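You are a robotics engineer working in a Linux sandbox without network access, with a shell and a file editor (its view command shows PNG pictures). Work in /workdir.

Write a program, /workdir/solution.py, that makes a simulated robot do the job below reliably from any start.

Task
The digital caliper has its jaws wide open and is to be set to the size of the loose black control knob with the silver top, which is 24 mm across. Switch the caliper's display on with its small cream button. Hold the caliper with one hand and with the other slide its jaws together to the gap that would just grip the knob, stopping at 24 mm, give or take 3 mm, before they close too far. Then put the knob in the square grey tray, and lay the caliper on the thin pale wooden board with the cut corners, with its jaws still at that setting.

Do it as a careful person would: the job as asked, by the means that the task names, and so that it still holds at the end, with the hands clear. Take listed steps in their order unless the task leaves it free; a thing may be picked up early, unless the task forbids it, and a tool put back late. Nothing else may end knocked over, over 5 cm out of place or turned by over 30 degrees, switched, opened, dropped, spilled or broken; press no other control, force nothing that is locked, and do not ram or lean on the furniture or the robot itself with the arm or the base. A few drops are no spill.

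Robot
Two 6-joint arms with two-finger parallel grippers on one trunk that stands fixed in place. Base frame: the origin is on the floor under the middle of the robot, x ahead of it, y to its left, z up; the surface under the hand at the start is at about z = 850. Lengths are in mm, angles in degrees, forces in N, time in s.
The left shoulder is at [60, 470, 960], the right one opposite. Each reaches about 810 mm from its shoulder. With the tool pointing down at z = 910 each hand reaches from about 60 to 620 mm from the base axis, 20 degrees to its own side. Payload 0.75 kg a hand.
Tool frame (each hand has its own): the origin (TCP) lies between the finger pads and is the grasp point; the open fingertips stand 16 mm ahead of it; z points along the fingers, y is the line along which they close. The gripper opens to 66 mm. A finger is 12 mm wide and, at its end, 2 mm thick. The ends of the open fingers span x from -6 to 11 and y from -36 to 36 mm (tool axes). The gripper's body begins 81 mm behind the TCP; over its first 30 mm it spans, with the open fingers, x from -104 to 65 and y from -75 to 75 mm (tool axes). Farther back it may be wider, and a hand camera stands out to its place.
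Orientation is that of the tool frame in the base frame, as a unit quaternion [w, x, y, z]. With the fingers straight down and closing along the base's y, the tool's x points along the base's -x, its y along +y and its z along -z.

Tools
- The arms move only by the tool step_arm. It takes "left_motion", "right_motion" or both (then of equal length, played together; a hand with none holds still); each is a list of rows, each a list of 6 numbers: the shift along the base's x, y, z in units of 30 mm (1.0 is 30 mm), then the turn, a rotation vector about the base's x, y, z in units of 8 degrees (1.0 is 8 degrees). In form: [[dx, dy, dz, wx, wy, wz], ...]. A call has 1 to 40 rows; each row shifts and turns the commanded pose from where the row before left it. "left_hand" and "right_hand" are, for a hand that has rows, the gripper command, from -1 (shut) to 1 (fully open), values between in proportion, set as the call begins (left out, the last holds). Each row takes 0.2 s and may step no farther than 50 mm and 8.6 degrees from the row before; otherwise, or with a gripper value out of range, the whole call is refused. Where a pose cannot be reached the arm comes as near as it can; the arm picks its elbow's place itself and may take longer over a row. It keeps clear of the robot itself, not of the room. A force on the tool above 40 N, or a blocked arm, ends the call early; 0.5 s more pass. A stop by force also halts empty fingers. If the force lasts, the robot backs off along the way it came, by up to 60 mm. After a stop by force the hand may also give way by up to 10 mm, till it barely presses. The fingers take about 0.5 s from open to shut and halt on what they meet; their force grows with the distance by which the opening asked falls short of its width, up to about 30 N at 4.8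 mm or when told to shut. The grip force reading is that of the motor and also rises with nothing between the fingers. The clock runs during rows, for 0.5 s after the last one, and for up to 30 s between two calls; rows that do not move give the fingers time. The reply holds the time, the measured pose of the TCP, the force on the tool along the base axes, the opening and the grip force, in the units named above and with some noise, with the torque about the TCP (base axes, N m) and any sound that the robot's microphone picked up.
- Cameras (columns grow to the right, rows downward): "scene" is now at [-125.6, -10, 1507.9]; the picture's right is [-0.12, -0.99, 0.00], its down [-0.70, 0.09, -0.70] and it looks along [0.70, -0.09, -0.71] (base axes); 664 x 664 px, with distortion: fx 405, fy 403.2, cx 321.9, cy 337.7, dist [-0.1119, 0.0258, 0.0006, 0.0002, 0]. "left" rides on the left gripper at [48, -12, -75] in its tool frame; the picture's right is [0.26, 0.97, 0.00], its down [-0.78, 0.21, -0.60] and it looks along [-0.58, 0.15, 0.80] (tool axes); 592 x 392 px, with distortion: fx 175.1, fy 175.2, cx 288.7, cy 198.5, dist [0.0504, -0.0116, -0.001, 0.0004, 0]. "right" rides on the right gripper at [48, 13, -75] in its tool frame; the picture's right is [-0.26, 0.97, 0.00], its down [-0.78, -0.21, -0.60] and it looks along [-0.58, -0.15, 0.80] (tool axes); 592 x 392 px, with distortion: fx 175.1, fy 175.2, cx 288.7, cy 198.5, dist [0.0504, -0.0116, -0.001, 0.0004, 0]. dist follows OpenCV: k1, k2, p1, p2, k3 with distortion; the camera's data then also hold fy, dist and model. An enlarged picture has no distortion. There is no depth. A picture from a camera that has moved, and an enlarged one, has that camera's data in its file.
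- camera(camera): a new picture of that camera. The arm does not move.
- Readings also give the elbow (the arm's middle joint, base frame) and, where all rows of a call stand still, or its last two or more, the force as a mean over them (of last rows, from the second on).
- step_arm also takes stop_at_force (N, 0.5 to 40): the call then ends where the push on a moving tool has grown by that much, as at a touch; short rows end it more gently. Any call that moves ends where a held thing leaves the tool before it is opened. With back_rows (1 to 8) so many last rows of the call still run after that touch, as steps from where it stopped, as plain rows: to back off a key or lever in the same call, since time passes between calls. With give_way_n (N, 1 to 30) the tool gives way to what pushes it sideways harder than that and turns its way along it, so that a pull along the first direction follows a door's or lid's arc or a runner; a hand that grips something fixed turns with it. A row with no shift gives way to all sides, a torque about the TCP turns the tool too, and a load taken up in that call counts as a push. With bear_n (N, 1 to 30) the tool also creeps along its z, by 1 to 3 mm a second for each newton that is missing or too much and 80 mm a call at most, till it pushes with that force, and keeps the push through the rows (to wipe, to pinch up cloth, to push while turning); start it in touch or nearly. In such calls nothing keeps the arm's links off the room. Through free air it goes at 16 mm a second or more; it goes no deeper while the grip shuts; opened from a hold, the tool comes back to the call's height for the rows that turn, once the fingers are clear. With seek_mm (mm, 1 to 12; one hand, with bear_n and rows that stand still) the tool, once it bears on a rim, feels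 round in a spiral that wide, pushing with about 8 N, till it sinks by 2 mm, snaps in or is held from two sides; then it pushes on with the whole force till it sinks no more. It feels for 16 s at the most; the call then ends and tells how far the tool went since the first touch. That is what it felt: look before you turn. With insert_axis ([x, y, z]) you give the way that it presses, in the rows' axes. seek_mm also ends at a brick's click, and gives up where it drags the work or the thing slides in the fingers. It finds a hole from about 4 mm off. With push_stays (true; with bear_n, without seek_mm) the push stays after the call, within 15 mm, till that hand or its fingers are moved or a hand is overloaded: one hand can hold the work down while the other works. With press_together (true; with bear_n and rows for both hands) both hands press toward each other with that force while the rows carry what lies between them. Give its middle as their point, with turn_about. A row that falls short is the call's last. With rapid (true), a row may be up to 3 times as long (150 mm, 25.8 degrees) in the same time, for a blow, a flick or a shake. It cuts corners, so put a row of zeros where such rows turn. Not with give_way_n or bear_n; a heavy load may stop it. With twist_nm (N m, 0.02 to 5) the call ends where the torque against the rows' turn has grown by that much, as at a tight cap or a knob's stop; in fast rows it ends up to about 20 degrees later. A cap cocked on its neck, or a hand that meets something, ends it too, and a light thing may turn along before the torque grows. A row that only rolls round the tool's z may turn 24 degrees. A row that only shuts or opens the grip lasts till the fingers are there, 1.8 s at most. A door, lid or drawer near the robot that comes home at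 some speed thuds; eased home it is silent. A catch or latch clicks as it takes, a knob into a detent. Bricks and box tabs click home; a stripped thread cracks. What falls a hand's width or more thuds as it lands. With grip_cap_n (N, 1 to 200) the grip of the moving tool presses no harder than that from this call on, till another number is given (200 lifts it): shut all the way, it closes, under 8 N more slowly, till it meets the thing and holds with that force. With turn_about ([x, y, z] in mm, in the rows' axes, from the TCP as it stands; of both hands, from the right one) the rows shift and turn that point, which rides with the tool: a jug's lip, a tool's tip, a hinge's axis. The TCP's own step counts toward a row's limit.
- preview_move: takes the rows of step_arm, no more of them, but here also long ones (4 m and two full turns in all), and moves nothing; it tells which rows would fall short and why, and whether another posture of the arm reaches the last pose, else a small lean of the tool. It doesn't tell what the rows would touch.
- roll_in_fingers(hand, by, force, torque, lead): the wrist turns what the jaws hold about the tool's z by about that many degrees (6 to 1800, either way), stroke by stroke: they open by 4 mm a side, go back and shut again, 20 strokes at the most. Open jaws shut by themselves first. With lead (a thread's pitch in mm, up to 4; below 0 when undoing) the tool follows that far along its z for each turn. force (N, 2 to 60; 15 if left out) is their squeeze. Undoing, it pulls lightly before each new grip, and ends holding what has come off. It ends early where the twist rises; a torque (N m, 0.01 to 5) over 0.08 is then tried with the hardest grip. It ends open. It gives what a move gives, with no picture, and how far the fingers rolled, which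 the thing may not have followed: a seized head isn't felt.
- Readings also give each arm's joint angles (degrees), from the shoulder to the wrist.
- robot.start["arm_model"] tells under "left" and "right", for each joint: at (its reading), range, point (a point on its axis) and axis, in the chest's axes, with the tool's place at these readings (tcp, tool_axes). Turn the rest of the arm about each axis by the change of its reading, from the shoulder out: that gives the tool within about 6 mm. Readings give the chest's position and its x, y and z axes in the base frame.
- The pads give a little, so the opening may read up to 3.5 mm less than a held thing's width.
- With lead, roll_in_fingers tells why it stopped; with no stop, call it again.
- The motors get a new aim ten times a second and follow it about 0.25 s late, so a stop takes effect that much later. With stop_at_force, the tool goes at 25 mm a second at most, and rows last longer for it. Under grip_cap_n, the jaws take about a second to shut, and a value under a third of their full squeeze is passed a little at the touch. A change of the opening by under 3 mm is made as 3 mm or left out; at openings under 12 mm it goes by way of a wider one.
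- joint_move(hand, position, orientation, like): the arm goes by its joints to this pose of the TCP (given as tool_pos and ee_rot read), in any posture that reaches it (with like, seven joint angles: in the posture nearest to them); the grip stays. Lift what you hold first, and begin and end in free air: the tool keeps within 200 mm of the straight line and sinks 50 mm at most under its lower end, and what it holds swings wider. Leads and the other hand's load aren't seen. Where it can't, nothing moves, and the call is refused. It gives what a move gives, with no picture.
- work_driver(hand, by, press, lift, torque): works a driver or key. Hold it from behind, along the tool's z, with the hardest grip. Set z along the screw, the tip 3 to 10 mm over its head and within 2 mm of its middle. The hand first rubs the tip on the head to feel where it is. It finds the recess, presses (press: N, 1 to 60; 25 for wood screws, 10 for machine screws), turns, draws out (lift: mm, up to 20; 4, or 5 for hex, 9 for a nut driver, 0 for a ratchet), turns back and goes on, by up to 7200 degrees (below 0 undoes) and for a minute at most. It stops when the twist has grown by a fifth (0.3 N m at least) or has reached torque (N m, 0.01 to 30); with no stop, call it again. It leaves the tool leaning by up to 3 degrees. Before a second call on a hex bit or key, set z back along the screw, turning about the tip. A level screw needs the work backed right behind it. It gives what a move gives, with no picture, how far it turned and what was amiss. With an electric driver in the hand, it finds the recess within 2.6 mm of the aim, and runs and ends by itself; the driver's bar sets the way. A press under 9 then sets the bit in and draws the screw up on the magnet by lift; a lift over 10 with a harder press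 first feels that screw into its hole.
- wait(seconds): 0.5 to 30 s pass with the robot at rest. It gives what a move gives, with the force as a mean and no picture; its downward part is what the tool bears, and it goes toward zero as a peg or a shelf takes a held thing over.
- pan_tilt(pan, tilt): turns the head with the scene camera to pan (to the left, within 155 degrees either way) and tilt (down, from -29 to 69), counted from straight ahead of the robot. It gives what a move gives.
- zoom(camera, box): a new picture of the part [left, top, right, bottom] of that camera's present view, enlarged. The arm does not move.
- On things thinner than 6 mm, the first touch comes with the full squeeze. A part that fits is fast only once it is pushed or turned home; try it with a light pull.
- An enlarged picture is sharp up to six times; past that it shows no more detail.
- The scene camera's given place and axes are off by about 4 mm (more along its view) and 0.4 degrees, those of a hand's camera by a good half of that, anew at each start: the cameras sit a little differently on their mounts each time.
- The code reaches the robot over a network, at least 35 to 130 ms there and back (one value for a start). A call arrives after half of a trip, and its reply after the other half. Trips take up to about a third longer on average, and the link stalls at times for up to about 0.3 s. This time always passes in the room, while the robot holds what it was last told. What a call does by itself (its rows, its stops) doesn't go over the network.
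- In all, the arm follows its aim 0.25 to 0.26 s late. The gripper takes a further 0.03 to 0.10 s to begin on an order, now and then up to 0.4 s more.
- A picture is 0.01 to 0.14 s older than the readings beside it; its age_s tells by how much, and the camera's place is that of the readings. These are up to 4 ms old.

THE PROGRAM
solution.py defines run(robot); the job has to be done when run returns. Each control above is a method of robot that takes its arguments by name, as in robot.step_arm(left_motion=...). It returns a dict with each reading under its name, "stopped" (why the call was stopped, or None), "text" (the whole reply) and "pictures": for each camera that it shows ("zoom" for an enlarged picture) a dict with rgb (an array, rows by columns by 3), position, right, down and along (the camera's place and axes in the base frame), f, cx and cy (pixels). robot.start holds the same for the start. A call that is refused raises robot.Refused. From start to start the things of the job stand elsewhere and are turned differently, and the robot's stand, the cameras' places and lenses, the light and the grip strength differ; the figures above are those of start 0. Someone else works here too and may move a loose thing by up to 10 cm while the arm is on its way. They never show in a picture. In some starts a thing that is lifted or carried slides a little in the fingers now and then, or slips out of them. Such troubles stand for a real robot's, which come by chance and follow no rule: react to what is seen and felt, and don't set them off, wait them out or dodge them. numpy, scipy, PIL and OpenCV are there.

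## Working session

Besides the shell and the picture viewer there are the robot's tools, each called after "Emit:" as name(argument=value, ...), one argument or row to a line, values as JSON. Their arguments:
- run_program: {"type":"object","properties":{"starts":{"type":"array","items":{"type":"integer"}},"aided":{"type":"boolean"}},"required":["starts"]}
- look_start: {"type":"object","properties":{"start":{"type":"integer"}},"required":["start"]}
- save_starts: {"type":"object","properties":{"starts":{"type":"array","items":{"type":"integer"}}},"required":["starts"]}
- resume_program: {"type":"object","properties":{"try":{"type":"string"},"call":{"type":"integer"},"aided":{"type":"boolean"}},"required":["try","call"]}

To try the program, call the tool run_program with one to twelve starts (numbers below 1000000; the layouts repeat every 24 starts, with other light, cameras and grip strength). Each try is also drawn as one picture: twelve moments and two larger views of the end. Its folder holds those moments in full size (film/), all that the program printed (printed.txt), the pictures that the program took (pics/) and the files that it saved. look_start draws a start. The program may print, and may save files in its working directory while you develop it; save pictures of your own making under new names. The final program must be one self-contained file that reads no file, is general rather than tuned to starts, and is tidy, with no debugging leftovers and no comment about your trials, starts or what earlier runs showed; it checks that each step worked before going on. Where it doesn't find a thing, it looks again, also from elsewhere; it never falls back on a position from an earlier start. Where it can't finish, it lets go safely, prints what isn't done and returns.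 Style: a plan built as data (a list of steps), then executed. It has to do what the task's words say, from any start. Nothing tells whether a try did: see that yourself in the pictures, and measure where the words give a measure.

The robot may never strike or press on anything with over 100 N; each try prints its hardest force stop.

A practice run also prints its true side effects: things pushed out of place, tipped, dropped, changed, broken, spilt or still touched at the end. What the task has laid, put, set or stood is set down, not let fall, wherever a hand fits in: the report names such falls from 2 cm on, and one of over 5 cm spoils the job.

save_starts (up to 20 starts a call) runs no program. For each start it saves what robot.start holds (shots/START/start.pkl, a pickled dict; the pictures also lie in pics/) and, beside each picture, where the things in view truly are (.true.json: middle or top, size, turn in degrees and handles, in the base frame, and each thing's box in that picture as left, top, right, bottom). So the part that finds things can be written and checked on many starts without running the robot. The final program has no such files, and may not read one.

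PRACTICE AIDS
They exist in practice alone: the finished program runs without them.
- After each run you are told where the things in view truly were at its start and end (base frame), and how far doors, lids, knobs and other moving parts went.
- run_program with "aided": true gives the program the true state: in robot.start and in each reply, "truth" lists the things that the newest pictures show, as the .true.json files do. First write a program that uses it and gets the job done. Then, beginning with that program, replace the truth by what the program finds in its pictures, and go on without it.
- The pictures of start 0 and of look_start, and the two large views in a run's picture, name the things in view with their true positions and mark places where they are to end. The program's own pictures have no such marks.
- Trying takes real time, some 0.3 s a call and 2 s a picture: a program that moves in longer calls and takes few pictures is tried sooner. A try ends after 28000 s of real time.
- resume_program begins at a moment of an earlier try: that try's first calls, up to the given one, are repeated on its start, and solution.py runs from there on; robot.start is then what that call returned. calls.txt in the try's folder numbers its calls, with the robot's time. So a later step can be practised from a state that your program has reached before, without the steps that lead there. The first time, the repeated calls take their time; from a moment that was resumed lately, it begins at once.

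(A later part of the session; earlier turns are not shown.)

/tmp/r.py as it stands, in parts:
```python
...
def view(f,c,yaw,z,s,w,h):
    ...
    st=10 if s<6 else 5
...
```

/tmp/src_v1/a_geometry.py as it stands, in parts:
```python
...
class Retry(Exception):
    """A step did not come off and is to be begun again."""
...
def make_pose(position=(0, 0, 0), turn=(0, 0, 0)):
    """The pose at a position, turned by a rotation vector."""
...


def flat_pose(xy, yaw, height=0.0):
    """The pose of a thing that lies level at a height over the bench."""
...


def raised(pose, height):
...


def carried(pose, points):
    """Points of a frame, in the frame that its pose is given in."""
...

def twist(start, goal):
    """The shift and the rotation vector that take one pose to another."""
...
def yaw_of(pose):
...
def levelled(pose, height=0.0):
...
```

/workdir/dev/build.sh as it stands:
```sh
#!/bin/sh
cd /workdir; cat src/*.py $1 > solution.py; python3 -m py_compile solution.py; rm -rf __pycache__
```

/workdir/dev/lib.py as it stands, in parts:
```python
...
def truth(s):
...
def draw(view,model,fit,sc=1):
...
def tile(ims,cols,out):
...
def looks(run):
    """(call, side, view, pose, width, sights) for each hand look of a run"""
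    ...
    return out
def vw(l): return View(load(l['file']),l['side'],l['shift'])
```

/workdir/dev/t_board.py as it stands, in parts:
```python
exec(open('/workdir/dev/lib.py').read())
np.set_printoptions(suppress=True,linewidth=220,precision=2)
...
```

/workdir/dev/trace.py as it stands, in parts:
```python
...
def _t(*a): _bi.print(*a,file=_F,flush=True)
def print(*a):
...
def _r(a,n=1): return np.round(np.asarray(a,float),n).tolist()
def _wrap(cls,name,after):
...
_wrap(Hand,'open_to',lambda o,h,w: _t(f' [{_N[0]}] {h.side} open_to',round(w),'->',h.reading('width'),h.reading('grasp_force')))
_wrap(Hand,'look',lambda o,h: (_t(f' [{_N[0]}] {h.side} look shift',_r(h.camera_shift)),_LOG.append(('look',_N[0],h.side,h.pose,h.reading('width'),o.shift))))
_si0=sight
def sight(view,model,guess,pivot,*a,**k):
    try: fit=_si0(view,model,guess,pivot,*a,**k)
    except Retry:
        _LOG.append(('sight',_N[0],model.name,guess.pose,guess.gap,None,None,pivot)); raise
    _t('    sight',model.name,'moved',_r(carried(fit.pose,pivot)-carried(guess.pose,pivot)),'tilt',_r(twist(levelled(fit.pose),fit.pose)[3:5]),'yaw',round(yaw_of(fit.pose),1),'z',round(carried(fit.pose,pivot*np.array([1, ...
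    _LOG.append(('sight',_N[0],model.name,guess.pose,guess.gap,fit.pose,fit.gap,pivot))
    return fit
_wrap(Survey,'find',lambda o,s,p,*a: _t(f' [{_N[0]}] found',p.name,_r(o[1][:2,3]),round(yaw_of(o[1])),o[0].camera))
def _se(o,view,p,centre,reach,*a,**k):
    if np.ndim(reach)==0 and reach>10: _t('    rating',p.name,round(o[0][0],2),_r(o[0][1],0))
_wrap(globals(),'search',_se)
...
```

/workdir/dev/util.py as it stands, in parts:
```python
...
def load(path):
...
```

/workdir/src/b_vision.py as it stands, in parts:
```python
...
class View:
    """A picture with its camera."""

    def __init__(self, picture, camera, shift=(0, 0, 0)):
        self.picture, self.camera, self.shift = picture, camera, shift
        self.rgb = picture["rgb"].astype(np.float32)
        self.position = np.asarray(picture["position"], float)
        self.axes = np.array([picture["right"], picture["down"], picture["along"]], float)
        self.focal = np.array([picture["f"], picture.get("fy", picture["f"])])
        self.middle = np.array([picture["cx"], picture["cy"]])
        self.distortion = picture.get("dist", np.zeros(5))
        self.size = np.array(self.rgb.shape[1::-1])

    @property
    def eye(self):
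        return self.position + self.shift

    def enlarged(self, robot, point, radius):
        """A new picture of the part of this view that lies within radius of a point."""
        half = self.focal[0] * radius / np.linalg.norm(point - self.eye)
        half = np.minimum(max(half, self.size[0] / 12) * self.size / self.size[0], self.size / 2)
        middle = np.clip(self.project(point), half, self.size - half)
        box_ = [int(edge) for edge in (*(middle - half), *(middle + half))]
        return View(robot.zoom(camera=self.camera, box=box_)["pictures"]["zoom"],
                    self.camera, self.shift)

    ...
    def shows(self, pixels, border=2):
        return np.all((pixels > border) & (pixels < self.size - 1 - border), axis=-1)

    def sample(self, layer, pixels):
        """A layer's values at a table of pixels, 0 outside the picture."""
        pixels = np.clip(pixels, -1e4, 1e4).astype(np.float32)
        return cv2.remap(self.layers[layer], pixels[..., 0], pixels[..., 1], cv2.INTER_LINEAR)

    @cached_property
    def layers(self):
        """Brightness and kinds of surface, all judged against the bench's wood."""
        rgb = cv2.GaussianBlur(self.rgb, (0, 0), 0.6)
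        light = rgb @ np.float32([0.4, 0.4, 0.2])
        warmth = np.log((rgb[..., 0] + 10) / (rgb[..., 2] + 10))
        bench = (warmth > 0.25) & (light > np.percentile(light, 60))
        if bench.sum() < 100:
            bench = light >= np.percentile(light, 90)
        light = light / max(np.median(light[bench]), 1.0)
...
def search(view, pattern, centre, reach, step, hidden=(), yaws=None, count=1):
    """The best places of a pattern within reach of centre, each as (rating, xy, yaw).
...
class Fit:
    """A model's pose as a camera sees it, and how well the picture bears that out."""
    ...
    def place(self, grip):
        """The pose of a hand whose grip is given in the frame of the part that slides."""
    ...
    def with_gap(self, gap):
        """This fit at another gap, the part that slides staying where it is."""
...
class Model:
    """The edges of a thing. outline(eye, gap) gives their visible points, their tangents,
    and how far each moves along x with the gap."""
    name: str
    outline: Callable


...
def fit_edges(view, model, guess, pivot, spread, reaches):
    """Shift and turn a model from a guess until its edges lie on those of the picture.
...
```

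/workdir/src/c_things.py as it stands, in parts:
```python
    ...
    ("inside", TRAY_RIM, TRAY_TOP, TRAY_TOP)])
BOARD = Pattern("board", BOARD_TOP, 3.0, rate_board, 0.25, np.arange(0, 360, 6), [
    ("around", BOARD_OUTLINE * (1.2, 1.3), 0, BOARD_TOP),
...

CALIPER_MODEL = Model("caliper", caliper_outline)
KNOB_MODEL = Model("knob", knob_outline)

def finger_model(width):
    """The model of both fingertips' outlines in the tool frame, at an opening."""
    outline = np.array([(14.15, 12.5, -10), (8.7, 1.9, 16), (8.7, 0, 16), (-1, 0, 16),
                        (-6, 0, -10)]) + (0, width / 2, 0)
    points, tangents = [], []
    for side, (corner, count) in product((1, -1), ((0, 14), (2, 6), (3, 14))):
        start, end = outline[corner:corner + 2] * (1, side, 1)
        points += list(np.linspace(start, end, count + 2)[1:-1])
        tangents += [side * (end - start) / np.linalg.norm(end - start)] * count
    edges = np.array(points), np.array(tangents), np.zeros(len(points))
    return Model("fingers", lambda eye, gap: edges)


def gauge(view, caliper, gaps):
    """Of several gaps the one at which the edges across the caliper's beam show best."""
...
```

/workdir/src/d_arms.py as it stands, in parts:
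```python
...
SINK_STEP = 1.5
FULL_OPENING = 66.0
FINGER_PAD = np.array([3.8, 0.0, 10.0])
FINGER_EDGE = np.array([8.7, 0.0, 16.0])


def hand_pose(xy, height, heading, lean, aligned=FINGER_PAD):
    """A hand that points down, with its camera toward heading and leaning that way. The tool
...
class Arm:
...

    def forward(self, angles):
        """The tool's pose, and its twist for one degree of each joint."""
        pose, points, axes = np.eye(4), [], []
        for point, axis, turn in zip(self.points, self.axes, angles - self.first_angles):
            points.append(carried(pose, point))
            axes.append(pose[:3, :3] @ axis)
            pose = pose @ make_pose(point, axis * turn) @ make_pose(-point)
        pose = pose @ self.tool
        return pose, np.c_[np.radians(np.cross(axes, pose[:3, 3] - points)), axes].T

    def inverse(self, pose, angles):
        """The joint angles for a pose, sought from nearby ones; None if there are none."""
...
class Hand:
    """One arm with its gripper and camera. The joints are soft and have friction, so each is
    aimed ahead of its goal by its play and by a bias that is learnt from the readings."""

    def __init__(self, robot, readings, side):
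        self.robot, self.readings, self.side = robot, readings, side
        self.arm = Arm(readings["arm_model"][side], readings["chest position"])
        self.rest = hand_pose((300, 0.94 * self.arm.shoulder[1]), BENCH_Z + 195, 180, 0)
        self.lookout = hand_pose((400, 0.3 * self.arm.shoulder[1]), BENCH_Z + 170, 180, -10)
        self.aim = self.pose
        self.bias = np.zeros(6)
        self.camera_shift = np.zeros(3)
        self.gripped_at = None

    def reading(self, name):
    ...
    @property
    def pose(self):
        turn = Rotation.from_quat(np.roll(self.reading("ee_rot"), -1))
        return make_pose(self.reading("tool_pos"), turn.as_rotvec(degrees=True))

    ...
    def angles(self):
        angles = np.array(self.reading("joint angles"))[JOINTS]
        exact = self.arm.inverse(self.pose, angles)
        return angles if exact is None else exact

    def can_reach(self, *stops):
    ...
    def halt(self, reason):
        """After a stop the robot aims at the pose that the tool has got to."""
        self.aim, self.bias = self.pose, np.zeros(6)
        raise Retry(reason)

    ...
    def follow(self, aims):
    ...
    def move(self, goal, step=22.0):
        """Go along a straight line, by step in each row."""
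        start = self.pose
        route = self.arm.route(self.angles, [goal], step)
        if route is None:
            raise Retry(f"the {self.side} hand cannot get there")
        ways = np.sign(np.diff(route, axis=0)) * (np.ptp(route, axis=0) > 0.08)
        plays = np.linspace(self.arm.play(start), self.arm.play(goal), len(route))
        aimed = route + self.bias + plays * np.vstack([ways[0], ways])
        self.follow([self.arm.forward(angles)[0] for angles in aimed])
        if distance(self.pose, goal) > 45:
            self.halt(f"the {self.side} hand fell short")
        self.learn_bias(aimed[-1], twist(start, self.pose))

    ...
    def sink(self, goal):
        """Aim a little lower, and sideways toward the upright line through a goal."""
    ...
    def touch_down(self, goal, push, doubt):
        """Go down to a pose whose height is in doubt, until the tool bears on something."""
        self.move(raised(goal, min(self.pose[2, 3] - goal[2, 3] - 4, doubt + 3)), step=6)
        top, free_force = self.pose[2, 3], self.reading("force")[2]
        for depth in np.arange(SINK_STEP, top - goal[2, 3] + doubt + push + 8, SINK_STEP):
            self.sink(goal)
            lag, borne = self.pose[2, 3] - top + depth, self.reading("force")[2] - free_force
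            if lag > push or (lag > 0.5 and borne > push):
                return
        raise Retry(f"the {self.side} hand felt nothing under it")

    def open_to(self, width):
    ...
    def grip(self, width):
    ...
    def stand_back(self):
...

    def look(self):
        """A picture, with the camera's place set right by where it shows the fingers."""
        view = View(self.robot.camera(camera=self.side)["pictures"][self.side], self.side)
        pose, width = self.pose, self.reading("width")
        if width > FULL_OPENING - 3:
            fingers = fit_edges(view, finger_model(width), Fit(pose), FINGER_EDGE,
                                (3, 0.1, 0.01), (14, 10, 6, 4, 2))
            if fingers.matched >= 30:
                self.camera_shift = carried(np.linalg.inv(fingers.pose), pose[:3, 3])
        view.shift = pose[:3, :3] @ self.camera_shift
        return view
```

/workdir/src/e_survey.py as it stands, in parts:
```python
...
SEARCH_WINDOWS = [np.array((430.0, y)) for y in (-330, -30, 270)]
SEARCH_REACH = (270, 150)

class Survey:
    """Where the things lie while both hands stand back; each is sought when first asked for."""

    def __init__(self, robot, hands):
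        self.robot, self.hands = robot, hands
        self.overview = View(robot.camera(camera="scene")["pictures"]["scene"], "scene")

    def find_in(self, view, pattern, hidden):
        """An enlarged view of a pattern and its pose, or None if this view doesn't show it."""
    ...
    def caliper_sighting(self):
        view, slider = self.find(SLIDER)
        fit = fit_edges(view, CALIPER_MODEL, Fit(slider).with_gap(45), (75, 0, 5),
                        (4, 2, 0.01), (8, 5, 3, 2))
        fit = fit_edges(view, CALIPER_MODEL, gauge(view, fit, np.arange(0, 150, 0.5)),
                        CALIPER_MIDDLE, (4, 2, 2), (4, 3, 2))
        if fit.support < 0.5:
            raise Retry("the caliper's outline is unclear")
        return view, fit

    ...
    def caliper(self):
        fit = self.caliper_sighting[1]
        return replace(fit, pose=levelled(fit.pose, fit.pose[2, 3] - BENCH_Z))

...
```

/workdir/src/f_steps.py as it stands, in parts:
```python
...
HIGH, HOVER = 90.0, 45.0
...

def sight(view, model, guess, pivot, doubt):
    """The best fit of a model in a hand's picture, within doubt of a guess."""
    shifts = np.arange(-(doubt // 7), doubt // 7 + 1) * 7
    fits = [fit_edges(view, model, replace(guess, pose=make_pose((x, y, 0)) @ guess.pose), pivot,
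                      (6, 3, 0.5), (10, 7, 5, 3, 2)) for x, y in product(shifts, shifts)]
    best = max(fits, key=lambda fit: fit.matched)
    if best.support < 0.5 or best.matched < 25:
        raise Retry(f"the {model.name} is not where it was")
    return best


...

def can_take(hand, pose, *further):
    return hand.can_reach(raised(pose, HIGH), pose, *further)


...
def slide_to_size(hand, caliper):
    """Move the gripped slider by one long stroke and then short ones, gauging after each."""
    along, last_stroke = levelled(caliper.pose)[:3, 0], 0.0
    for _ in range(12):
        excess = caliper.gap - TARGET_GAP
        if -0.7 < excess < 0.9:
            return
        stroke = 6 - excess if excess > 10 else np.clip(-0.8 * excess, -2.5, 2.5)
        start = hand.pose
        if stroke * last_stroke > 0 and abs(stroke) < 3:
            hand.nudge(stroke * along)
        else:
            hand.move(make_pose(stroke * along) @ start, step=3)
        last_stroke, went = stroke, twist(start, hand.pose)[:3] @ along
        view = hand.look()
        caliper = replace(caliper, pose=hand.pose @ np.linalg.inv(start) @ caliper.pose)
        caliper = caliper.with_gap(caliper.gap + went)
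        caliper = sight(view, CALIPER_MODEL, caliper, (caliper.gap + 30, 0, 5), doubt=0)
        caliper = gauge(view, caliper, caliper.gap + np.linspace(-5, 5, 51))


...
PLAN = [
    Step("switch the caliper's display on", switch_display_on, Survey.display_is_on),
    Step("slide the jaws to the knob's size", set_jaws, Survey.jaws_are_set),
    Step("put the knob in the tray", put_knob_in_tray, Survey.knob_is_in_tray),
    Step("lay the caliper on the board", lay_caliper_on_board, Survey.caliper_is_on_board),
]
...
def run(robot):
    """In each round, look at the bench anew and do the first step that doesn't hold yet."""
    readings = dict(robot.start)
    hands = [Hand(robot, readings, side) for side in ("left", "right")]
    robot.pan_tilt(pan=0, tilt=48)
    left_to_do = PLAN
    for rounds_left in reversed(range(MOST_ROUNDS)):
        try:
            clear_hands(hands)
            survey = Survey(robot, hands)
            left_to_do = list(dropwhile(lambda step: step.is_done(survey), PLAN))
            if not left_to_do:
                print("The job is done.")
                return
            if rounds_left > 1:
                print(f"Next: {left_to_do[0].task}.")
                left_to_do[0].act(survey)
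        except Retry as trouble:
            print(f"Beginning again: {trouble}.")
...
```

```bash
cd /workdir; cp -r src /tmp/src_v2; python3 - <<'E'
import re
def sub(path, old, new):
    s=open(path).read()
    assert s.count(old)==1,(path,old,s.count(old))
    open(path,'w').write(s.replace(old,new))

b='src/b_vision.py'
sub(b,'''    """A picture with its camera."""

    def __init__(self, picture, camera, shift=(0, 0, 0)):
        self.picture, self.camera, self.shift = picture, camera, shift
        self.rgb = picture["rgb"].astype(np.float32)
        self.position = np.asarray(picture["position"], float)
        self.axes = np.array([picture["right"], picture["down"], picture["along"]], float)
''','''    """A picture with its camera, whose given pose may be set right by a correction."""

    def __init__(self, picture, camera, correction=np.eye(4)):
        self.camera, self.correction = camera, correction
        self.rgb = picture["rgb"].astype(np.float32)
        self.eye = carried(correction, picture["position"])
        self.axes = [picture["right"], picture["down"], picture["along"]] @ correction[:3, :3].T
''')
sub(b,'''    @property
    def eye(self):
        return self.position + self.shift

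''','')
sub(b,'self.camera, self.shift)','self.camera, self.correction)')
sub(b,'''    and how far each moves along x with the gap."""
    name: str
    outline: Callable
''','''    and how far each moves along x with the gap. The fit of a round thing tells no turn."""
    name: str
    outline: Callable
    is_round: bool = False
''')

c='src/c_things.py'
sub(c,'rate_board, 0.25,','rate_board, 0.4,')
sub(c,'Model("knob", knob_outline)','Model("knob", knob_outline, is_round=True)')

d='src/d_arms.py'
sub(d,'''    def forward(self, angles):
        """The tool's pose, and its twist for one degree of each joint."""
''','''    def forward(self, angles, frame=np.eye(4)):
        """The pose of the tool or of a frame on it, and its twist for a degree of each joint."""
''')
sub(d,'pose = pose @ self.tool\n','pose = pose @ self.tool @ frame\n')
sub(d,'''FINGER_EDGE = np.array([8.7, 0.0, 16.0])
''','''FINGER_EDGE = np.array([8.7, 0.0, 16.0])
JOINT_DOUBT = np.array([1.0, 1.0, 1.5, 3.0, 3.0, 3.0])
SIGHT_DOUBT = np.array([4.0, 4.0, 2.0, 1.0, 1.0, 1.0])
''')
sub(d,'''    aimed ahead of its goal by its play and by a bias that is learnt from the readings."""
''','''    aimed ahead of its goal by its play and by a bias that is learnt from the readings. Each
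    also stands off from its reading by an offset, which is learnt from the hand's pictures."""
''')
sub(d,'''        self.aim = self.pose
        self.bias = np.zeros(6)
''','''        self.aim = self.read_pose
        self.bias, self.offsets = np.zeros(6), np.zeros(6)
''')
sub(d,'''    def pose(self):
        turn =''','''    def read_pose(self):
        turn =''')
sub(d,'''        exact = self.arm.inverse(self.pose, angles)
        return angles if exact is None else exact
''','''        exact = self.arm.inverse(self.read_pose, angles)
        return (angles if exact is None else exact) + self.offsets

    @property
    def pose(self):
        return self.arm.forward(self.angles)[0]

    def calibrate(self, seen, known):
        """Learn the offsets from how the hand's camera sees a known pose.
        Gives the correction that this makes to what the camera has seen."""
        angles, before, change = self.angles, self.pose, np.zeros(6)
        for _ in range(3):
            pose, jacobian = self.arm.forward(angles + change, np.linalg.inv(before) @ seen)
            gain = (jacobian * JOINT_DOUBT ** 2).T
            change = gain @ np.linalg.solve(jacobian @ gain + np.diag(SIGHT_DOUBT ** 2),
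                                            twist(pose, known) + jacobian @ change)
        self.offsets += change
        return self.pose @ np.linalg.inv(before)
''')
sub(d,'self.aim, self.bias = self.pose, np.zeros(6)','self.aim, self.bias = self.read_pose, np.zeros(6)')
sub(d,'self.follow([self.arm.forward(angles)[0] for angles in aimed])','self.follow([self.arm.forward(angles - self.offsets)[0] for angles in aimed])')
sub(d,'''        top, free_force = self.pose[2, 3], self.reading("force")[2]
        for depth in np.arange(SINK_STEP, top - goal[2, 3] + doubt + push + 8, SINK_STEP):
            self.sink(goal)
            lag, borne = self.pose[2, 3] - top + depth, self.reading("force")[2] - free_force
            if lag > push or (lag > 0.5 and borne > push):
                return
''','''        heights, free_force = [self.pose[2, 3]], self.reading("force")[2]
        for _ in range(int((heights[0] - goal[2, 3] + doubt + 18) / SINK_STEP)):
            self.sink(goal)
            heights.append(self.pose[2, 3])
            bears = self.reading("force")[2] - free_force > push and heights[-2] - heights[-1] < 1
            if bears or (len(heights) > 5 and heights[-6] - heights[-1] < 2):
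                return
''')
s=open(d).read()
s=s[:s.index('    def look(self):')]+'''    def look(self):
        """A picture, with the camera's place set right by where it shows the fingers."""
        picture = self.robot.camera(camera=self.side)["pictures"][self.side]
        pose, from_reading = self.pose, np.linalg.inv(self.read_pose)
        if self.reading("width") > FULL_OPENING - 3:
            fingers = fit_edges(View(picture, self.side, pose @ from_reading),
                                finger_model(self.reading("width")), Fit(pose), FINGER_EDGE,
                                (3, 0.1, 0.01), (14, 10, 6, 4, 2))
            if fingers.matched >= 30:
                self.camera_shift = carried(np.linalg.inv(fingers.pose), pose[:3, 3])
        return View(picture, self.side, pose @ make_pose(self.camera_shift) @ from_reading)
'''
open(d,'w').write(s)

e='src/e_survey.py'
s=open(e).read()
i=s.index('class Survey:'); j=s.index('    @cached_property\n    def caliper_sighting')
s=s[:i]+'''def confirm(view, pattern, hidden, pose, enough):
    """The view and a pattern's exact pose near a rough one, if it rates well enough there."""
    rating, xy, yaw = search(view, pattern, pose[:2, 3], 6, 0.5 * pattern.grain, hidden,
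                             yaws=yaw_of(pose) + np.arange(-6, 7, 2))[0]
    return (view, flat_pose(xy, yaw)) if rating > enough else None


class Survey:
    """Where the things lie while both hands stand back; each is sought when first asked for."""

    def __init__(self, robot, hands, last_seen):
        self.robot, self.hands, self.last_seen = robot, hands, last_seen
        self.overview = View(robot.camera(camera="scene")["pictures"]["scene"], "scene")

    def seek_in(self, view, pattern, hidden):
        """An enlarged view of a pattern and its pose, or None if this view doesn't show it."""
        places = [place for centre in SEARCH_WINDOWS for place in
                  search(view, pattern, centre, SEARCH_REACH, pattern.grain, hidden, count=2)]
        for _, xy, _ in sorted(places, key=lambda place: -place[0])[:4]:
            close = view.enlarged(self.robot, np.r_[xy, BENCH_Z], 190)
            _, xy, yaw = search(close, pattern, xy, 25, 0.6 * pattern.grain, hidden)[0]
            if found := confirm(close, pattern, hidden, flat_pose(xy, yaw), pattern.enough):
                return found
        return None

    def find(self, pattern, hidden=()):
        """Seek a pattern all over the head's picture, then half hidden where it last showed,
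        and failing that with each hand's camera."""
        found = self.seek_in(self.overview, pattern, hidden)
        if found is None and pattern.name in self.last_seen:
            pose = self.last_seen[pattern.name]
            close = self.overview.enlarged(self.robot, pose[:3, 3], 190)
            found = confirm(close, pattern, hidden, pose, pattern.enough / 2.5)
        for hand in self.hands:
            if found is None:
                hand.move(hand.lookout)
                found = self.seek_in(hand.look(), pattern, hidden)
                hand.stand_back()
        if found is None:
            raise Retry(f"the {pattern.name} is nowhere to be seen")
        self.last_seen[pattern.name] = found[1]
        return found

'''+s[j:]
s=s.replace('levelled(fit.pose, fit.pose[2, 3] - BENCH_Z)','levelled(fit.pose)').replace('rim=6','rim=4')
open(e,'w').write(s)

f='src/f_steps.py'
s=open(f).read()
i=s.index('def sight('); j=s.index('def can_take')
s=s[:i]+'''def sight(view, model, guess, pivot, reach):
    """The best fit of a model in a hand's picture. The hand may truly point elsewhere than it
    reads, so fits are begun from guesses swung about the camera, some reach pixels apart."""
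    fits = []
    for steps in product(range(-3, 4), repeat=2):
        if np.hypot(*steps) < 3.7:
            swing = make_pose(view.eye, reach / 4 * (steps @ view.axes[:2])) @ make_pose(-view.eye)
            fits.append(fit_edges(view, model, replace(guess, pose=swing @ guess.pose), pivot,
                                  (reach / 2, reach / 5, 0.5), reach * 0.63 ** np.arange(5)))
    fits = sorted(fits, key=lambda fit: -fit.matched)[:6]
    if model.is_round:
        for fit in fits:
            fit.pose[:3, :3] = guess.pose[:3, :3]
    for _ in range(2):
        fits = [track(view, model, fit, pivot) for fit in fits]
    best = max(fits, key=lambda fit: fit.matched)
    if best.support < 0.7 or best.matched < 25:
        raise Retry(f"the {model.name} is not where it was")
    return best


def track(view, model, guess, pivot):
    """The fit of a model from a close guess."""
    return fit_edges(view, model, guess, pivot, (6, 0.1 if model.is_round else 3, 0.5),
                     (10, 7, 5, 3, 2))


def close_in(hand, model, thing, grip, opening):
    """Bring a hand to just over its grip on a thing. Gives the thing as that hand sees it."""
    pivot, known = grip[:3, 3] + (thing.gap, 0, 0), thing.place(grip)
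    hand.move(raised(known, HIGH))
    hand.move(raised(known, HOVER), step=12)
    thing = sight(hand.look(), model, thing, pivot, reach=16 if model.is_round else 32)
    if np.linalg.norm(twist(known, thing.place(grip))[:2]) > 45:
        raise Retry(f"the {model.name} has been moved")
    thing.pose = hand.calibrate(thing.place(grip), known) @ thing.pose
    hand.open_to(opening)
    for height in (19, 15, 12):
        hand.move(raised(thing.place(grip), height), step=8)
        thing = sight(hand.look(), model, thing, pivot, reach=10)
        if np.linalg.norm(twist(hand.pose, thing.place(grip))[:2]) < 3.5:
            return thing
    raise Retry(f"the {hand.side} hand doesn't come to rest over its grip")


'''+s[j:]
s=s.replace('caliper = sight(view, CALIPER_MODEL, caliper, (caliper.gap + 30, 0, 5), doubt=0)\n','''caliper = track(view, CALIPER_MODEL, caliper, (caliper.gap + 30, 0, 5))
        if caliper.support < 0.5:
            raise Retry("the caliper doesn't follow the hand")
''')
s=s.replace('    left_to_do = PLAN\n','    left_to_do, last_seen = PLAN, {}\n').replace('Survey(robot, hands)','Survey(robot, hands, last_seen)')
open(f,'w').write(s)

t='dev/trace.py'
sub(t,"h.reading('width'),o.shift)","h.reading('width'),o.correction)")
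sub(t,"_wrap(Survey,'find'","""_wrap(Hand,'calibrate',lambda o,h,s,k: _t('    offsets',_r(h.offsets),'left',_r(twist(k,o@s))))
_wrap(Survey,'find'""")
sub(t,"if np.ndim(reach)==0 and reach>10:","if np.ndim(reach)==0 and reach<10:")
sub('dev/lib.py',"View(load(l['file']),l['side'],l['shift'])","View(load(l['file']),l['side'],l['shift'] if np.ndim(l['shift'])==2 else make_pose(l['shift']))")
E
grep -n "support" runs/013_*/trace.txt | head -0; grep -h "sight" runs/013_*/trace.txt | grep -v '!' | awk '{print $2, $(NF-1), $NF}' | sort -k1,1 -k3,3n | awk '{c[$1]++; if (c[$1]<25) print}' | tr '\n' ';'; cat dev/util.py
```

```text
caliper 135 0.59;caliper 152 0.66;caliper 164 0.69;caliper 164 0.7;caliper 171 0.71;caliper 207 0.71;caliper 146 0.75;caliper 138 0.77;caliper 156 0.77;caliper 180 0.77;caliper 212 0.77;caliper 231 0.77;caliper 185 0.78;caliper 182 0.79;caliper 189 0.79;caliper 221 0.79;caliper 192 0.8;caliper 196 0.8;caliper 191 0.81;caliper 196 0.81;caliper 134 0.82;caliper 151 0.82;caliper 187 0.82;caliper 193 0.82;knob 33 0.65;knob 35 0.66;knob 36 0.69;knob 41 0.8;knob 42 0.82;knob 42 0.82;knob 42 0.86;knob 47 0.87;knob 45 0.9;knob 45 0.9;knob 47 0.94;knob 47 0.94;knob 48 0.94;knob 49 0.94;knob 49 0.94;knob 48 0.96;import json, numpy as np, cv2
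from PIL import Image
def load(path):
    p=json.load(open(path.replace('.png','.json')))
    for k in ('position','right','down','along','dist'):
        if k in p: p[k]=np.array(p[k],float)
    p['rgb']=np.array(Image.open(path).convert('RGB'))
    return p
def proj(p,P):
    d=np.asarray(P,float)-p['position']
    x,y,z=d@p['right'],d@p['down'],d@p['along']
    x=x/z;y=y/z
    k=p.get('dist',np.zeros(5)); r2=x*x+y*y
    s=1+k[0]*r2+k[1]*r2*r2
    xd=x*s+2*k[2]*x*y+k[3]*(r2+2*x*x); yd=y*s+k[2]*(r2+2*y*y)+2*k[3]*x*y
    return np.stack([p['cx']+p['f']*xd,p['cy']+p.get('fy',p['f'])*yd],-1)
def ortho(p,o,ex,ey,nx,ny):
    X,Y=np.meshgrid(np.arange(nx),np.arange(ny))
    P=np.array(o)+X[...,None]*np.array(ex)+Y[...,None]*np.array(ey)
    u=proj(p,P).astype(np.float32)
    return cv2.remap(p['rgb'],u[...,0],u[...,1],cv2.INTER_CUBIC)
```

```bash
cd /workdir; cat > dev/t_sight.py <<'E'
import os; os.environ['OMP_NUM_THREADS']='1'; os.environ['OPENBLAS_NUM_THREADS']='1'
exec(open('/workdir/dev/lib.py').read())
cv2.setNumThreads(1)
import multiprocessing as mp
src=open('/workdir/src/f_steps.py').read()
exec(src[src.index('def sight('):src.index('def track(')].replace('best.support <','1 and 0 >').replace('best.matched < 25','False'))
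cases=[]
for run in sorted(sum([glob.glob(f'runs/{a}_*') for a in sys.argv[1:]],[])):
    n=0
    for l in looks(run):
        if l['sights'] and n<14:
            sg=l['sights'][0]
            if sg[0]=='caliper' and 25<l['width']<31: continue
            n+=1; cases.append((run,l,sg))
def job(i):
    run,l,sg=cases[i]; v=vw(l); m=CALIPER_MODEL if sg[0]=='caliper' else KNOB_MODEL
    t=time.time(); f=sight(v,m,Fit(sg[1],sg[2]),sg[5],(16 if m.is_round else 32) if l['width']>63 else 10)
    d=np.linalg.norm(carried(f.pose,sg[5])-carried(sg[3],sg[5])) if sg[3] is not None else -1
    return f,d,time.time()-t
with mp.Pool() as p: R=p.map(job,range(len(cases)))
ims=[]
for (run,l,sg),(f,d,t) in zip(cases,R):
    if f.support<0.78 or d>2 or d<0:
        print(len(ims),run[5:],l['call'],sg[0],'w',round(l['width']),'sup',round(f.support,2),f.matched,'d',round(d,1),'t',round(t,1))
        ims.append(draw(vw(l),CALIPER_MODEL if sg[0]=='caliper' else KNOB_MODEL,f)[:,96:496])
print(len(cases),np.mean([r[2] for r in R]))
for k in range(0,len(ims),12): tile(ims[k:k+12],4,f'/tmp/s{k//12}.png')
E
time python3 dev/t_sight.py 013 010
```

```text
0 010_start1 69 knob w 66 sup 0.68 34 d 0.8 t 2.4
1 010_start1 78 tray w 19 sup 0.08 4 d 25.7 t 1.7
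2 010_start14 11 caliper w 0 sup 0.59 45 d -1 t 1.8
3 010_start14 121 tray w 20 sup 0.18 9 d 20.7 t 1.1
4 010_start2 90 tray w 21 sup 0.18 9 d 26.0 t 0.5
5 010_start3 29 caliper w 66 sup 0.9 269 d 8.0 t 2.4
6 010_start3 83 tray w 20 sup 0.33 10 d 31.5 t 0.9
7 010_start3 135 caliper w 66 sup 0.69 104 d 0.6 t 1.2
8 010_start6 136 tray w 20 sup 0.13 7 d -1 t 0.6
9 010_start8 28 caliper w 66 sup 0.75 228 d 0.4 t 1.4
10 010_start8 31 caliper w 37 sup 0.76 205 d 0.4 t 0.9
11 010_start8 78 tray w 20 sup 0.15 8 d 32.3 t 0.7
12 013_start10 74 knob w 66 sup 0.19 10 d -1 t 0.6
13 013_start10 83 knob w 66 sup 0.77 40 d 1.6 t 0.6
14 013_start11 11 caliper w 0 sup 0.13 17 d -1 t 1.7
15 013_start11 71 caliper w 66 sup 0.77 230 d 0.2 t 1.7
16 013_start11 74 caliper w 37 sup 0.78 214 d 0.1 t 1.4
17 013_start11 85 caliper w 66 sup 0.74 151 d 0.1 t 1.5
18 013_start11 88 caliper w 50 sup 0.77 149 d 0.4 t 2.8
19 013_start11 122 knob w 43 sup 0.65 33 d 0.5 t 0.7
20 013_start11 124 knob w 43 sup 0.71 36 d 1.2 t 0.7
21 013_start12 76 knob w 66 sup 0.7 35 d 1.5 t 2.3
22 013_start4 78 knob w 66 sup 0.6 30 d 5.8 t 0.6
23 013_start4 81 knob w 43 sup 0.69 35 d 0.6 t 0.8
24 013_start4 83 knob w 43 sup 0.78 38 d 0.4 t 0.8
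25 013_start5 11 caliper w 0 sup 0.21 44 d -1 t 1.5
26 013_start5 91 knob w 66 sup 0.73 38 d 1.1 t 0.6
27 013_start6 11 caliper w 0 sup 0.12 34 d -1 t 2.7
28 013_start7 78 knob w 66 sup 0.76 39 d 0.6 t 0.8
29 013_start9 30 caliper w 66 sup 0.9 266 d -1 t 1.1
30 013_start9 37 caliper w 66 sup 0.89 266 d -1 t 1.4
31 013_start9 44 caliper w 66 sup 0.88 263 d -1 t 1.9
32 013_start9 51 caliper w 66 sup 0.9 269 d -1 t 1.7
33 013_start9 58 caliper w 66 sup 0.88 261 d -1 t 1.2
34 013_start9 65 caliper w 66 sup 0.9 267 d -1 t 1.4
35 013_start9 72 caliper w 66 sup 0.87 262 d -1 t 1.2
36 013_start9 79 caliper w 66 sup 0.9 265 d -1 t 1.3
37 013_start9 86 caliper w 66 sup 0.88 261 d -1 t 1.4
38 013_start9 93 caliper w 66 sup 0.89 265 d -1 t 1.7
39 013_start9 100 caliper w 66 sup 0.91 271 d -1 t 1.8
182 1.6036003841148627
real	2m39.312s
user	3m16.531s
sys	0m1.828s
```

View /tmp/s1.png

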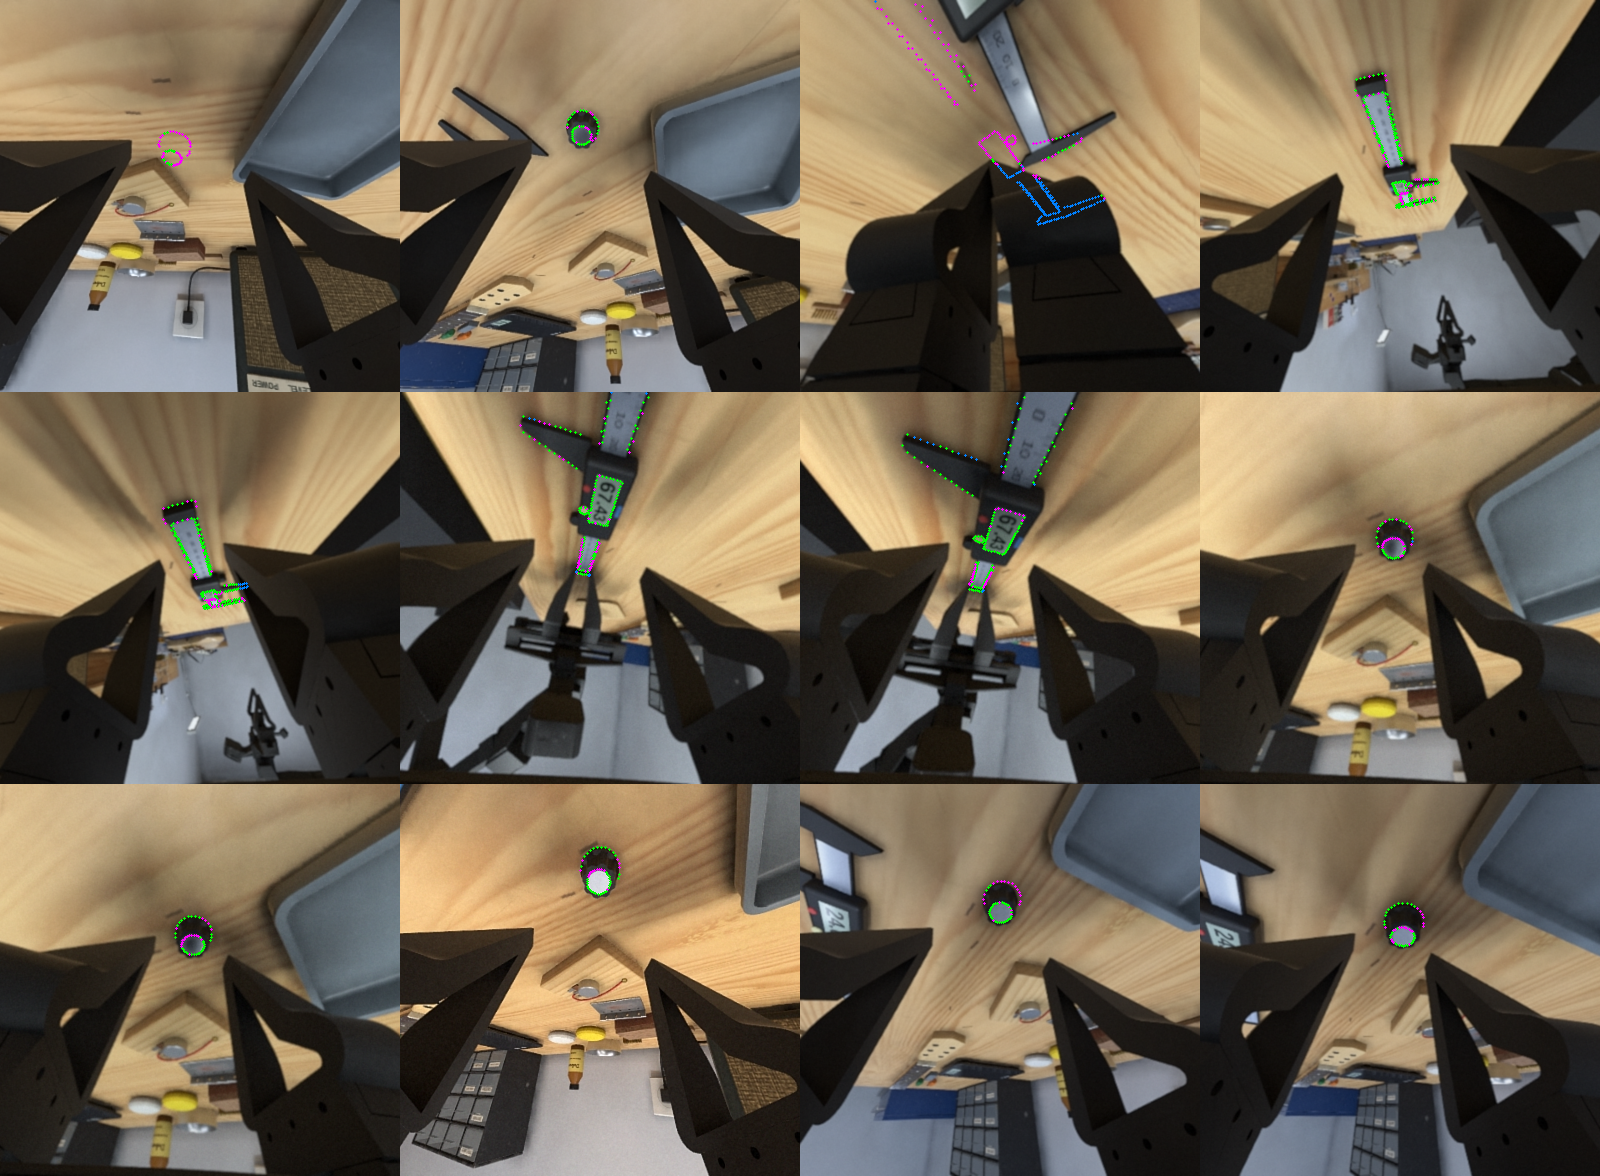

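View /tmp/s0.png

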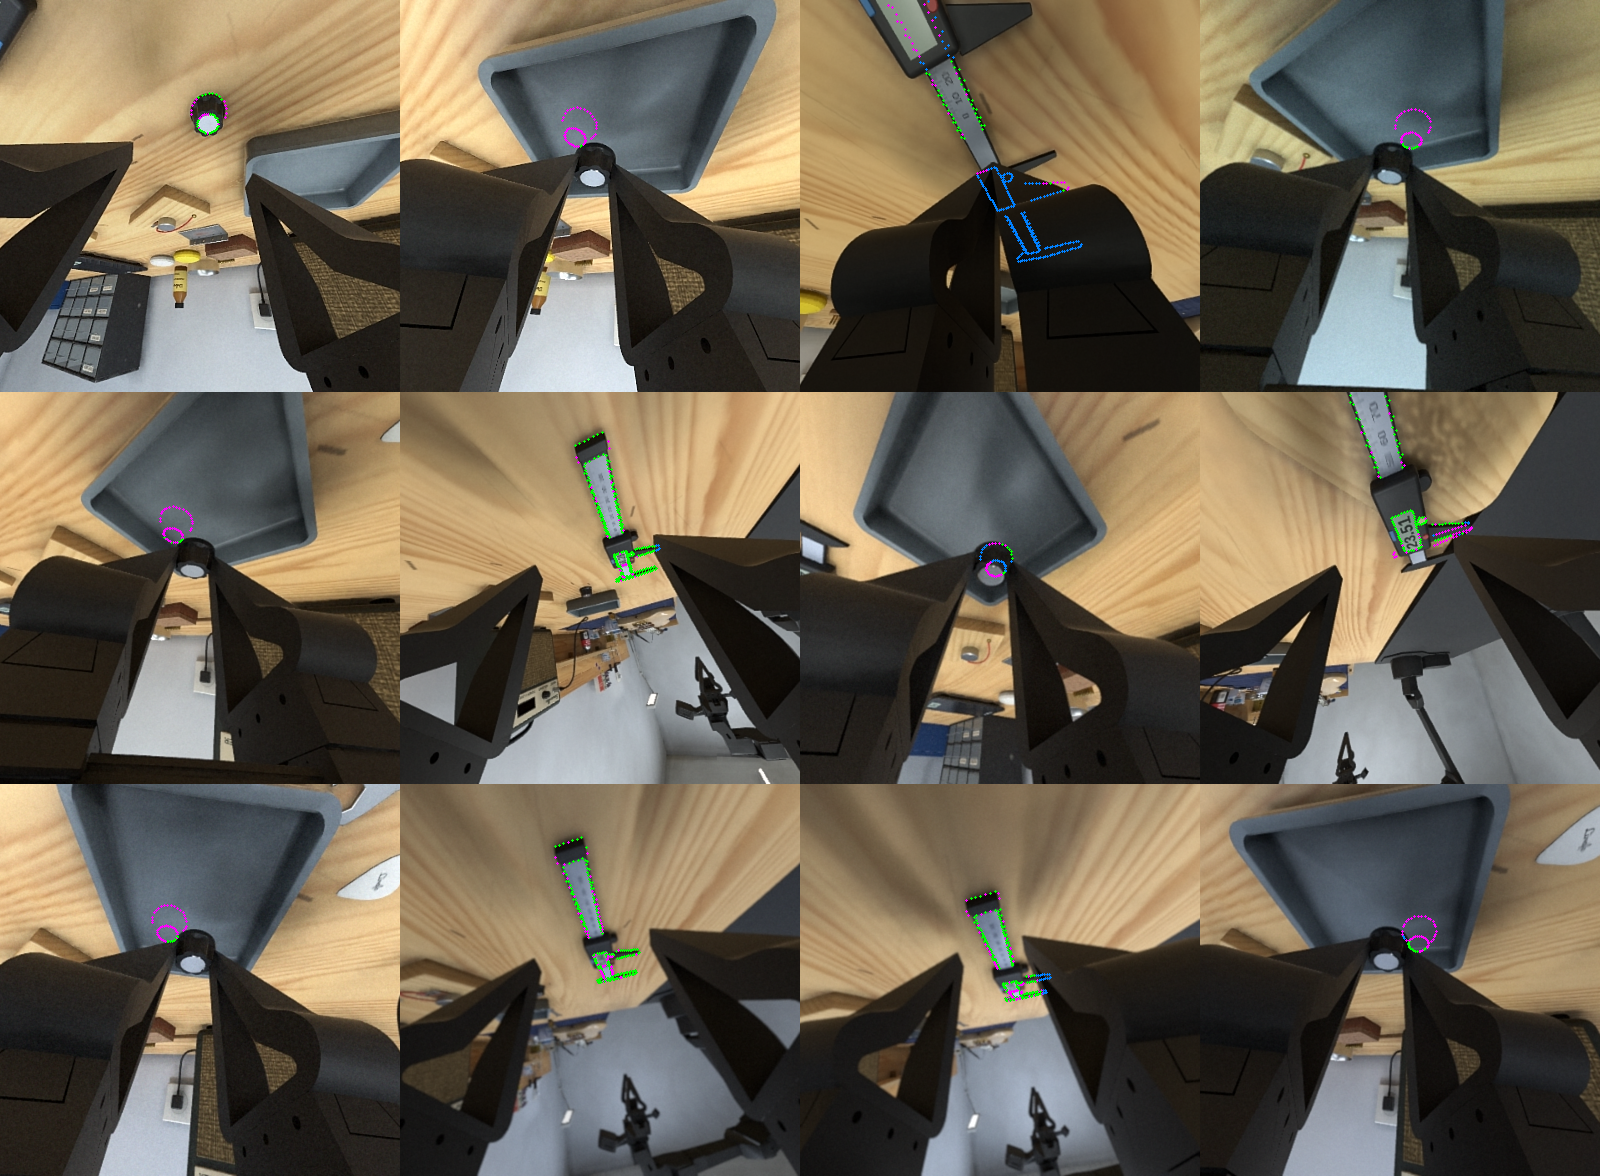

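```bash
cd /workdir; cat > /tmp/sub.py <<'E'
def sub(path, old, new):
    s=open(path).read()
    assert s.count(old)==1,(path,old,s.count(old))
    open(path,'w').write(s.replace(old,new))
a,b,c,d,e,f=['/workdir/src/'+n+'.py' for n in 'a_geometry b_vision c_things d_arms e_survey f_steps'.split()]
t='/workdir/dev/trace.py'
E
python3 - <<'E'
exec(open('/tmp/sub.py').read())
sub(b,'''    and how far each moves along x with the gap. The fit of a round thing tells no turn."""
    name: str
    outline: Callable
    is_round: bool = False
''','''    and how far each moves along x with the gap. A fit must match enough of these points;
    that of a round thing tells nothing about its turn."""
    name: str
    outline: Callable
    enough: int
    is_round: bool = False

    def shows_in(self, fit):
        return fit.support >= 0.5 and fit.matched >= self.enough
''')
sub(c,'Model("caliper", caliper_outline)','Model("caliper", caliper_outline, enough=70)')
sub(c,'Model("knob", knob_outline, is_round=True)','Model("knob", knob_outline, enough=22, is_round=True)')
sub(c,'Model("fingers", lambda eye, gap: edges)','Model("fingers", lambda eye, gap: edges, enough=30)')
sub(d,'''            fingers = fit_edges(View(picture, self.side, pose @ from_reading),
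                                finger_model(self.reading("width")), Fit(pose), FINGER_EDGE,
                                (3, 0.1, 0.01), (14, 10, 6, 4, 2))
            if fingers.matched >= 30:
''','''            model = finger_model(self.reading("width"))
            fingers = fit_edges(View(picture, self.side, pose @ from_reading), model, Fit(pose),
                                FINGER_EDGE, (3, 0.1, 0.01), (14, 10, 6, 4, 2))
            if fingers.matched >= model.enough:
''')
sub(e,'if fit.support < 0.5:','if not CALIPER_MODEL.shows_in(fit):')
sub(f,'if best.support < 0.7 or best.matched < 25:','if not model.shows_in(best):')
E
cat > /tmp/z.py <<'E'
exec(open('/workdir/dev/lib.py').read())
np.set_printoptions(suppress=True,linewidth=220,precision=1)
rows=[]
for run in sorted(glob.glob('runs/01[03]_*')):
    s=int(run.split('start')[1]); T=truth(s)
    tr=open(run+'/trace.txt').read()
    sc=sorted(glob.glob(run+'/pics/*_scene.png'))[1]; n=int(os.path.basename(sc)[:3])
    xy=np.array(re.findall(r'found caliper \[([-\d.]+), ([-\d.]+)\]',tr)[0],float)
    v=View(load(f'{run}/pics/{n+1:03d}_zoom.png'),'scene')
    r,xy,yaw=search(v,SLIDER,xy,25,1.5)[0]
    _,sl=confirm(v,SLIDER,(),flat_pose(xy,yaw),0)
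    f=fit_edges(v, CALIPER_MODEL, Fit(sl).with_gap(45), (75, 0, 5),(4, 2, 0.01), (8, 5, 3, 2))
    f=fit_edges(v, CALIPER_MODEL, gauge(v,f,np.arange(0,150,.5)),CALIPER_MIDDLE, (4, 2, 2), (4, 3, 2))
    m=carried(f.pose,CALIPER_MIDDLE); ray=m-v.eye; m2=m+ray*(850-m[2])/ray[2]
    c=np.array(T['digital caliper']['centre'][:2])
    b=np.array(re.findall(r'found board \[([-\d.]+), ([-\d.]+)\]',tr)[:1] or [(np.nan,np.nan)],float)[0]-T['maple cover blank']['centre'][:2]
    print(run[5:],'z',round(m[2]-850,1),'fit',m[:2]-c,'ray',m2[:2]-c,'board',b,f.matched)
    rows.append(np.r_[m[:2]-c,m2[:2]-c,m[:2]-c-b,m2[:2]-c-b])
print(np.nanmean(rows,0),np.nanstd(rows,0))
E
python3 /tmp/z.py
```

```text
010_start1 z -2.3 fit [-2.7  1.9] ray [-4.3  2. ] board [-6.8  5. ] 298
010_start14 z 1.4 fit [5.1 2.3] ray [6.1 2.3] board [6.2 1. ] 279
010_start2 z -5.3 fit [7.3 0.7] ray [3.  0.9] board [2.  3.8] 276
010_start3 z 2.8 fit [ 9.5 -2. ] ray [11.5 -2.2] board [10. -1.] 291
010_start6 z 6.5 fit [-4.1 -0. ] ray [0.7 0.7] board [-0.8 -1. ] 291
010_start8 z 5.3 fit [-1.   6.9] ray [2.8 7.3] board [2. 4.] 286
013_start10 z 3.3 fit [0.6 5.6] ray [3.  5.8] board [0.2 1.5] 288
013_start11 z 1.0 fit [-0.3  1. ] ray [0.4 1. ] board [1.5 1.2] 301
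013_start12 z 3.2 fit [8.4 1.2] ray [10.8  1.1] board [ 5.  -3.3] 289
013_start4 z 1.0 fit [-1.7 -3.2] ray [-1.  -3.3] board [-1.3 -3.8] 288
013_start5 z 7.0 fit [ 1.7 -7.1] ray [ 6.8 -6.9] board [  5.2 -10.3] 297
013_start6 z 6.1 fit [-4.1 -0. ] ray [0.5 0.7] board [-0.8 -1. ] 294
013_start7 z 2.0 fit [7.4 0.3] ray [9.  0.2] board [ 4.4 -2.3] 274
013_start9 z 5.0 fit [-0.4  5.2] ray [3.7 5. ] board [nan nan] 316
[ 1.8  0.9  3.8  1.  -0.1  1.   1.7  1.2] [4.6 3.5 4.4 3.5 3.  2.4 1.8 2.4]
```

```bash
cd /workdir; dev/build.sh dev/trace.py
```

```text
(no output)
```

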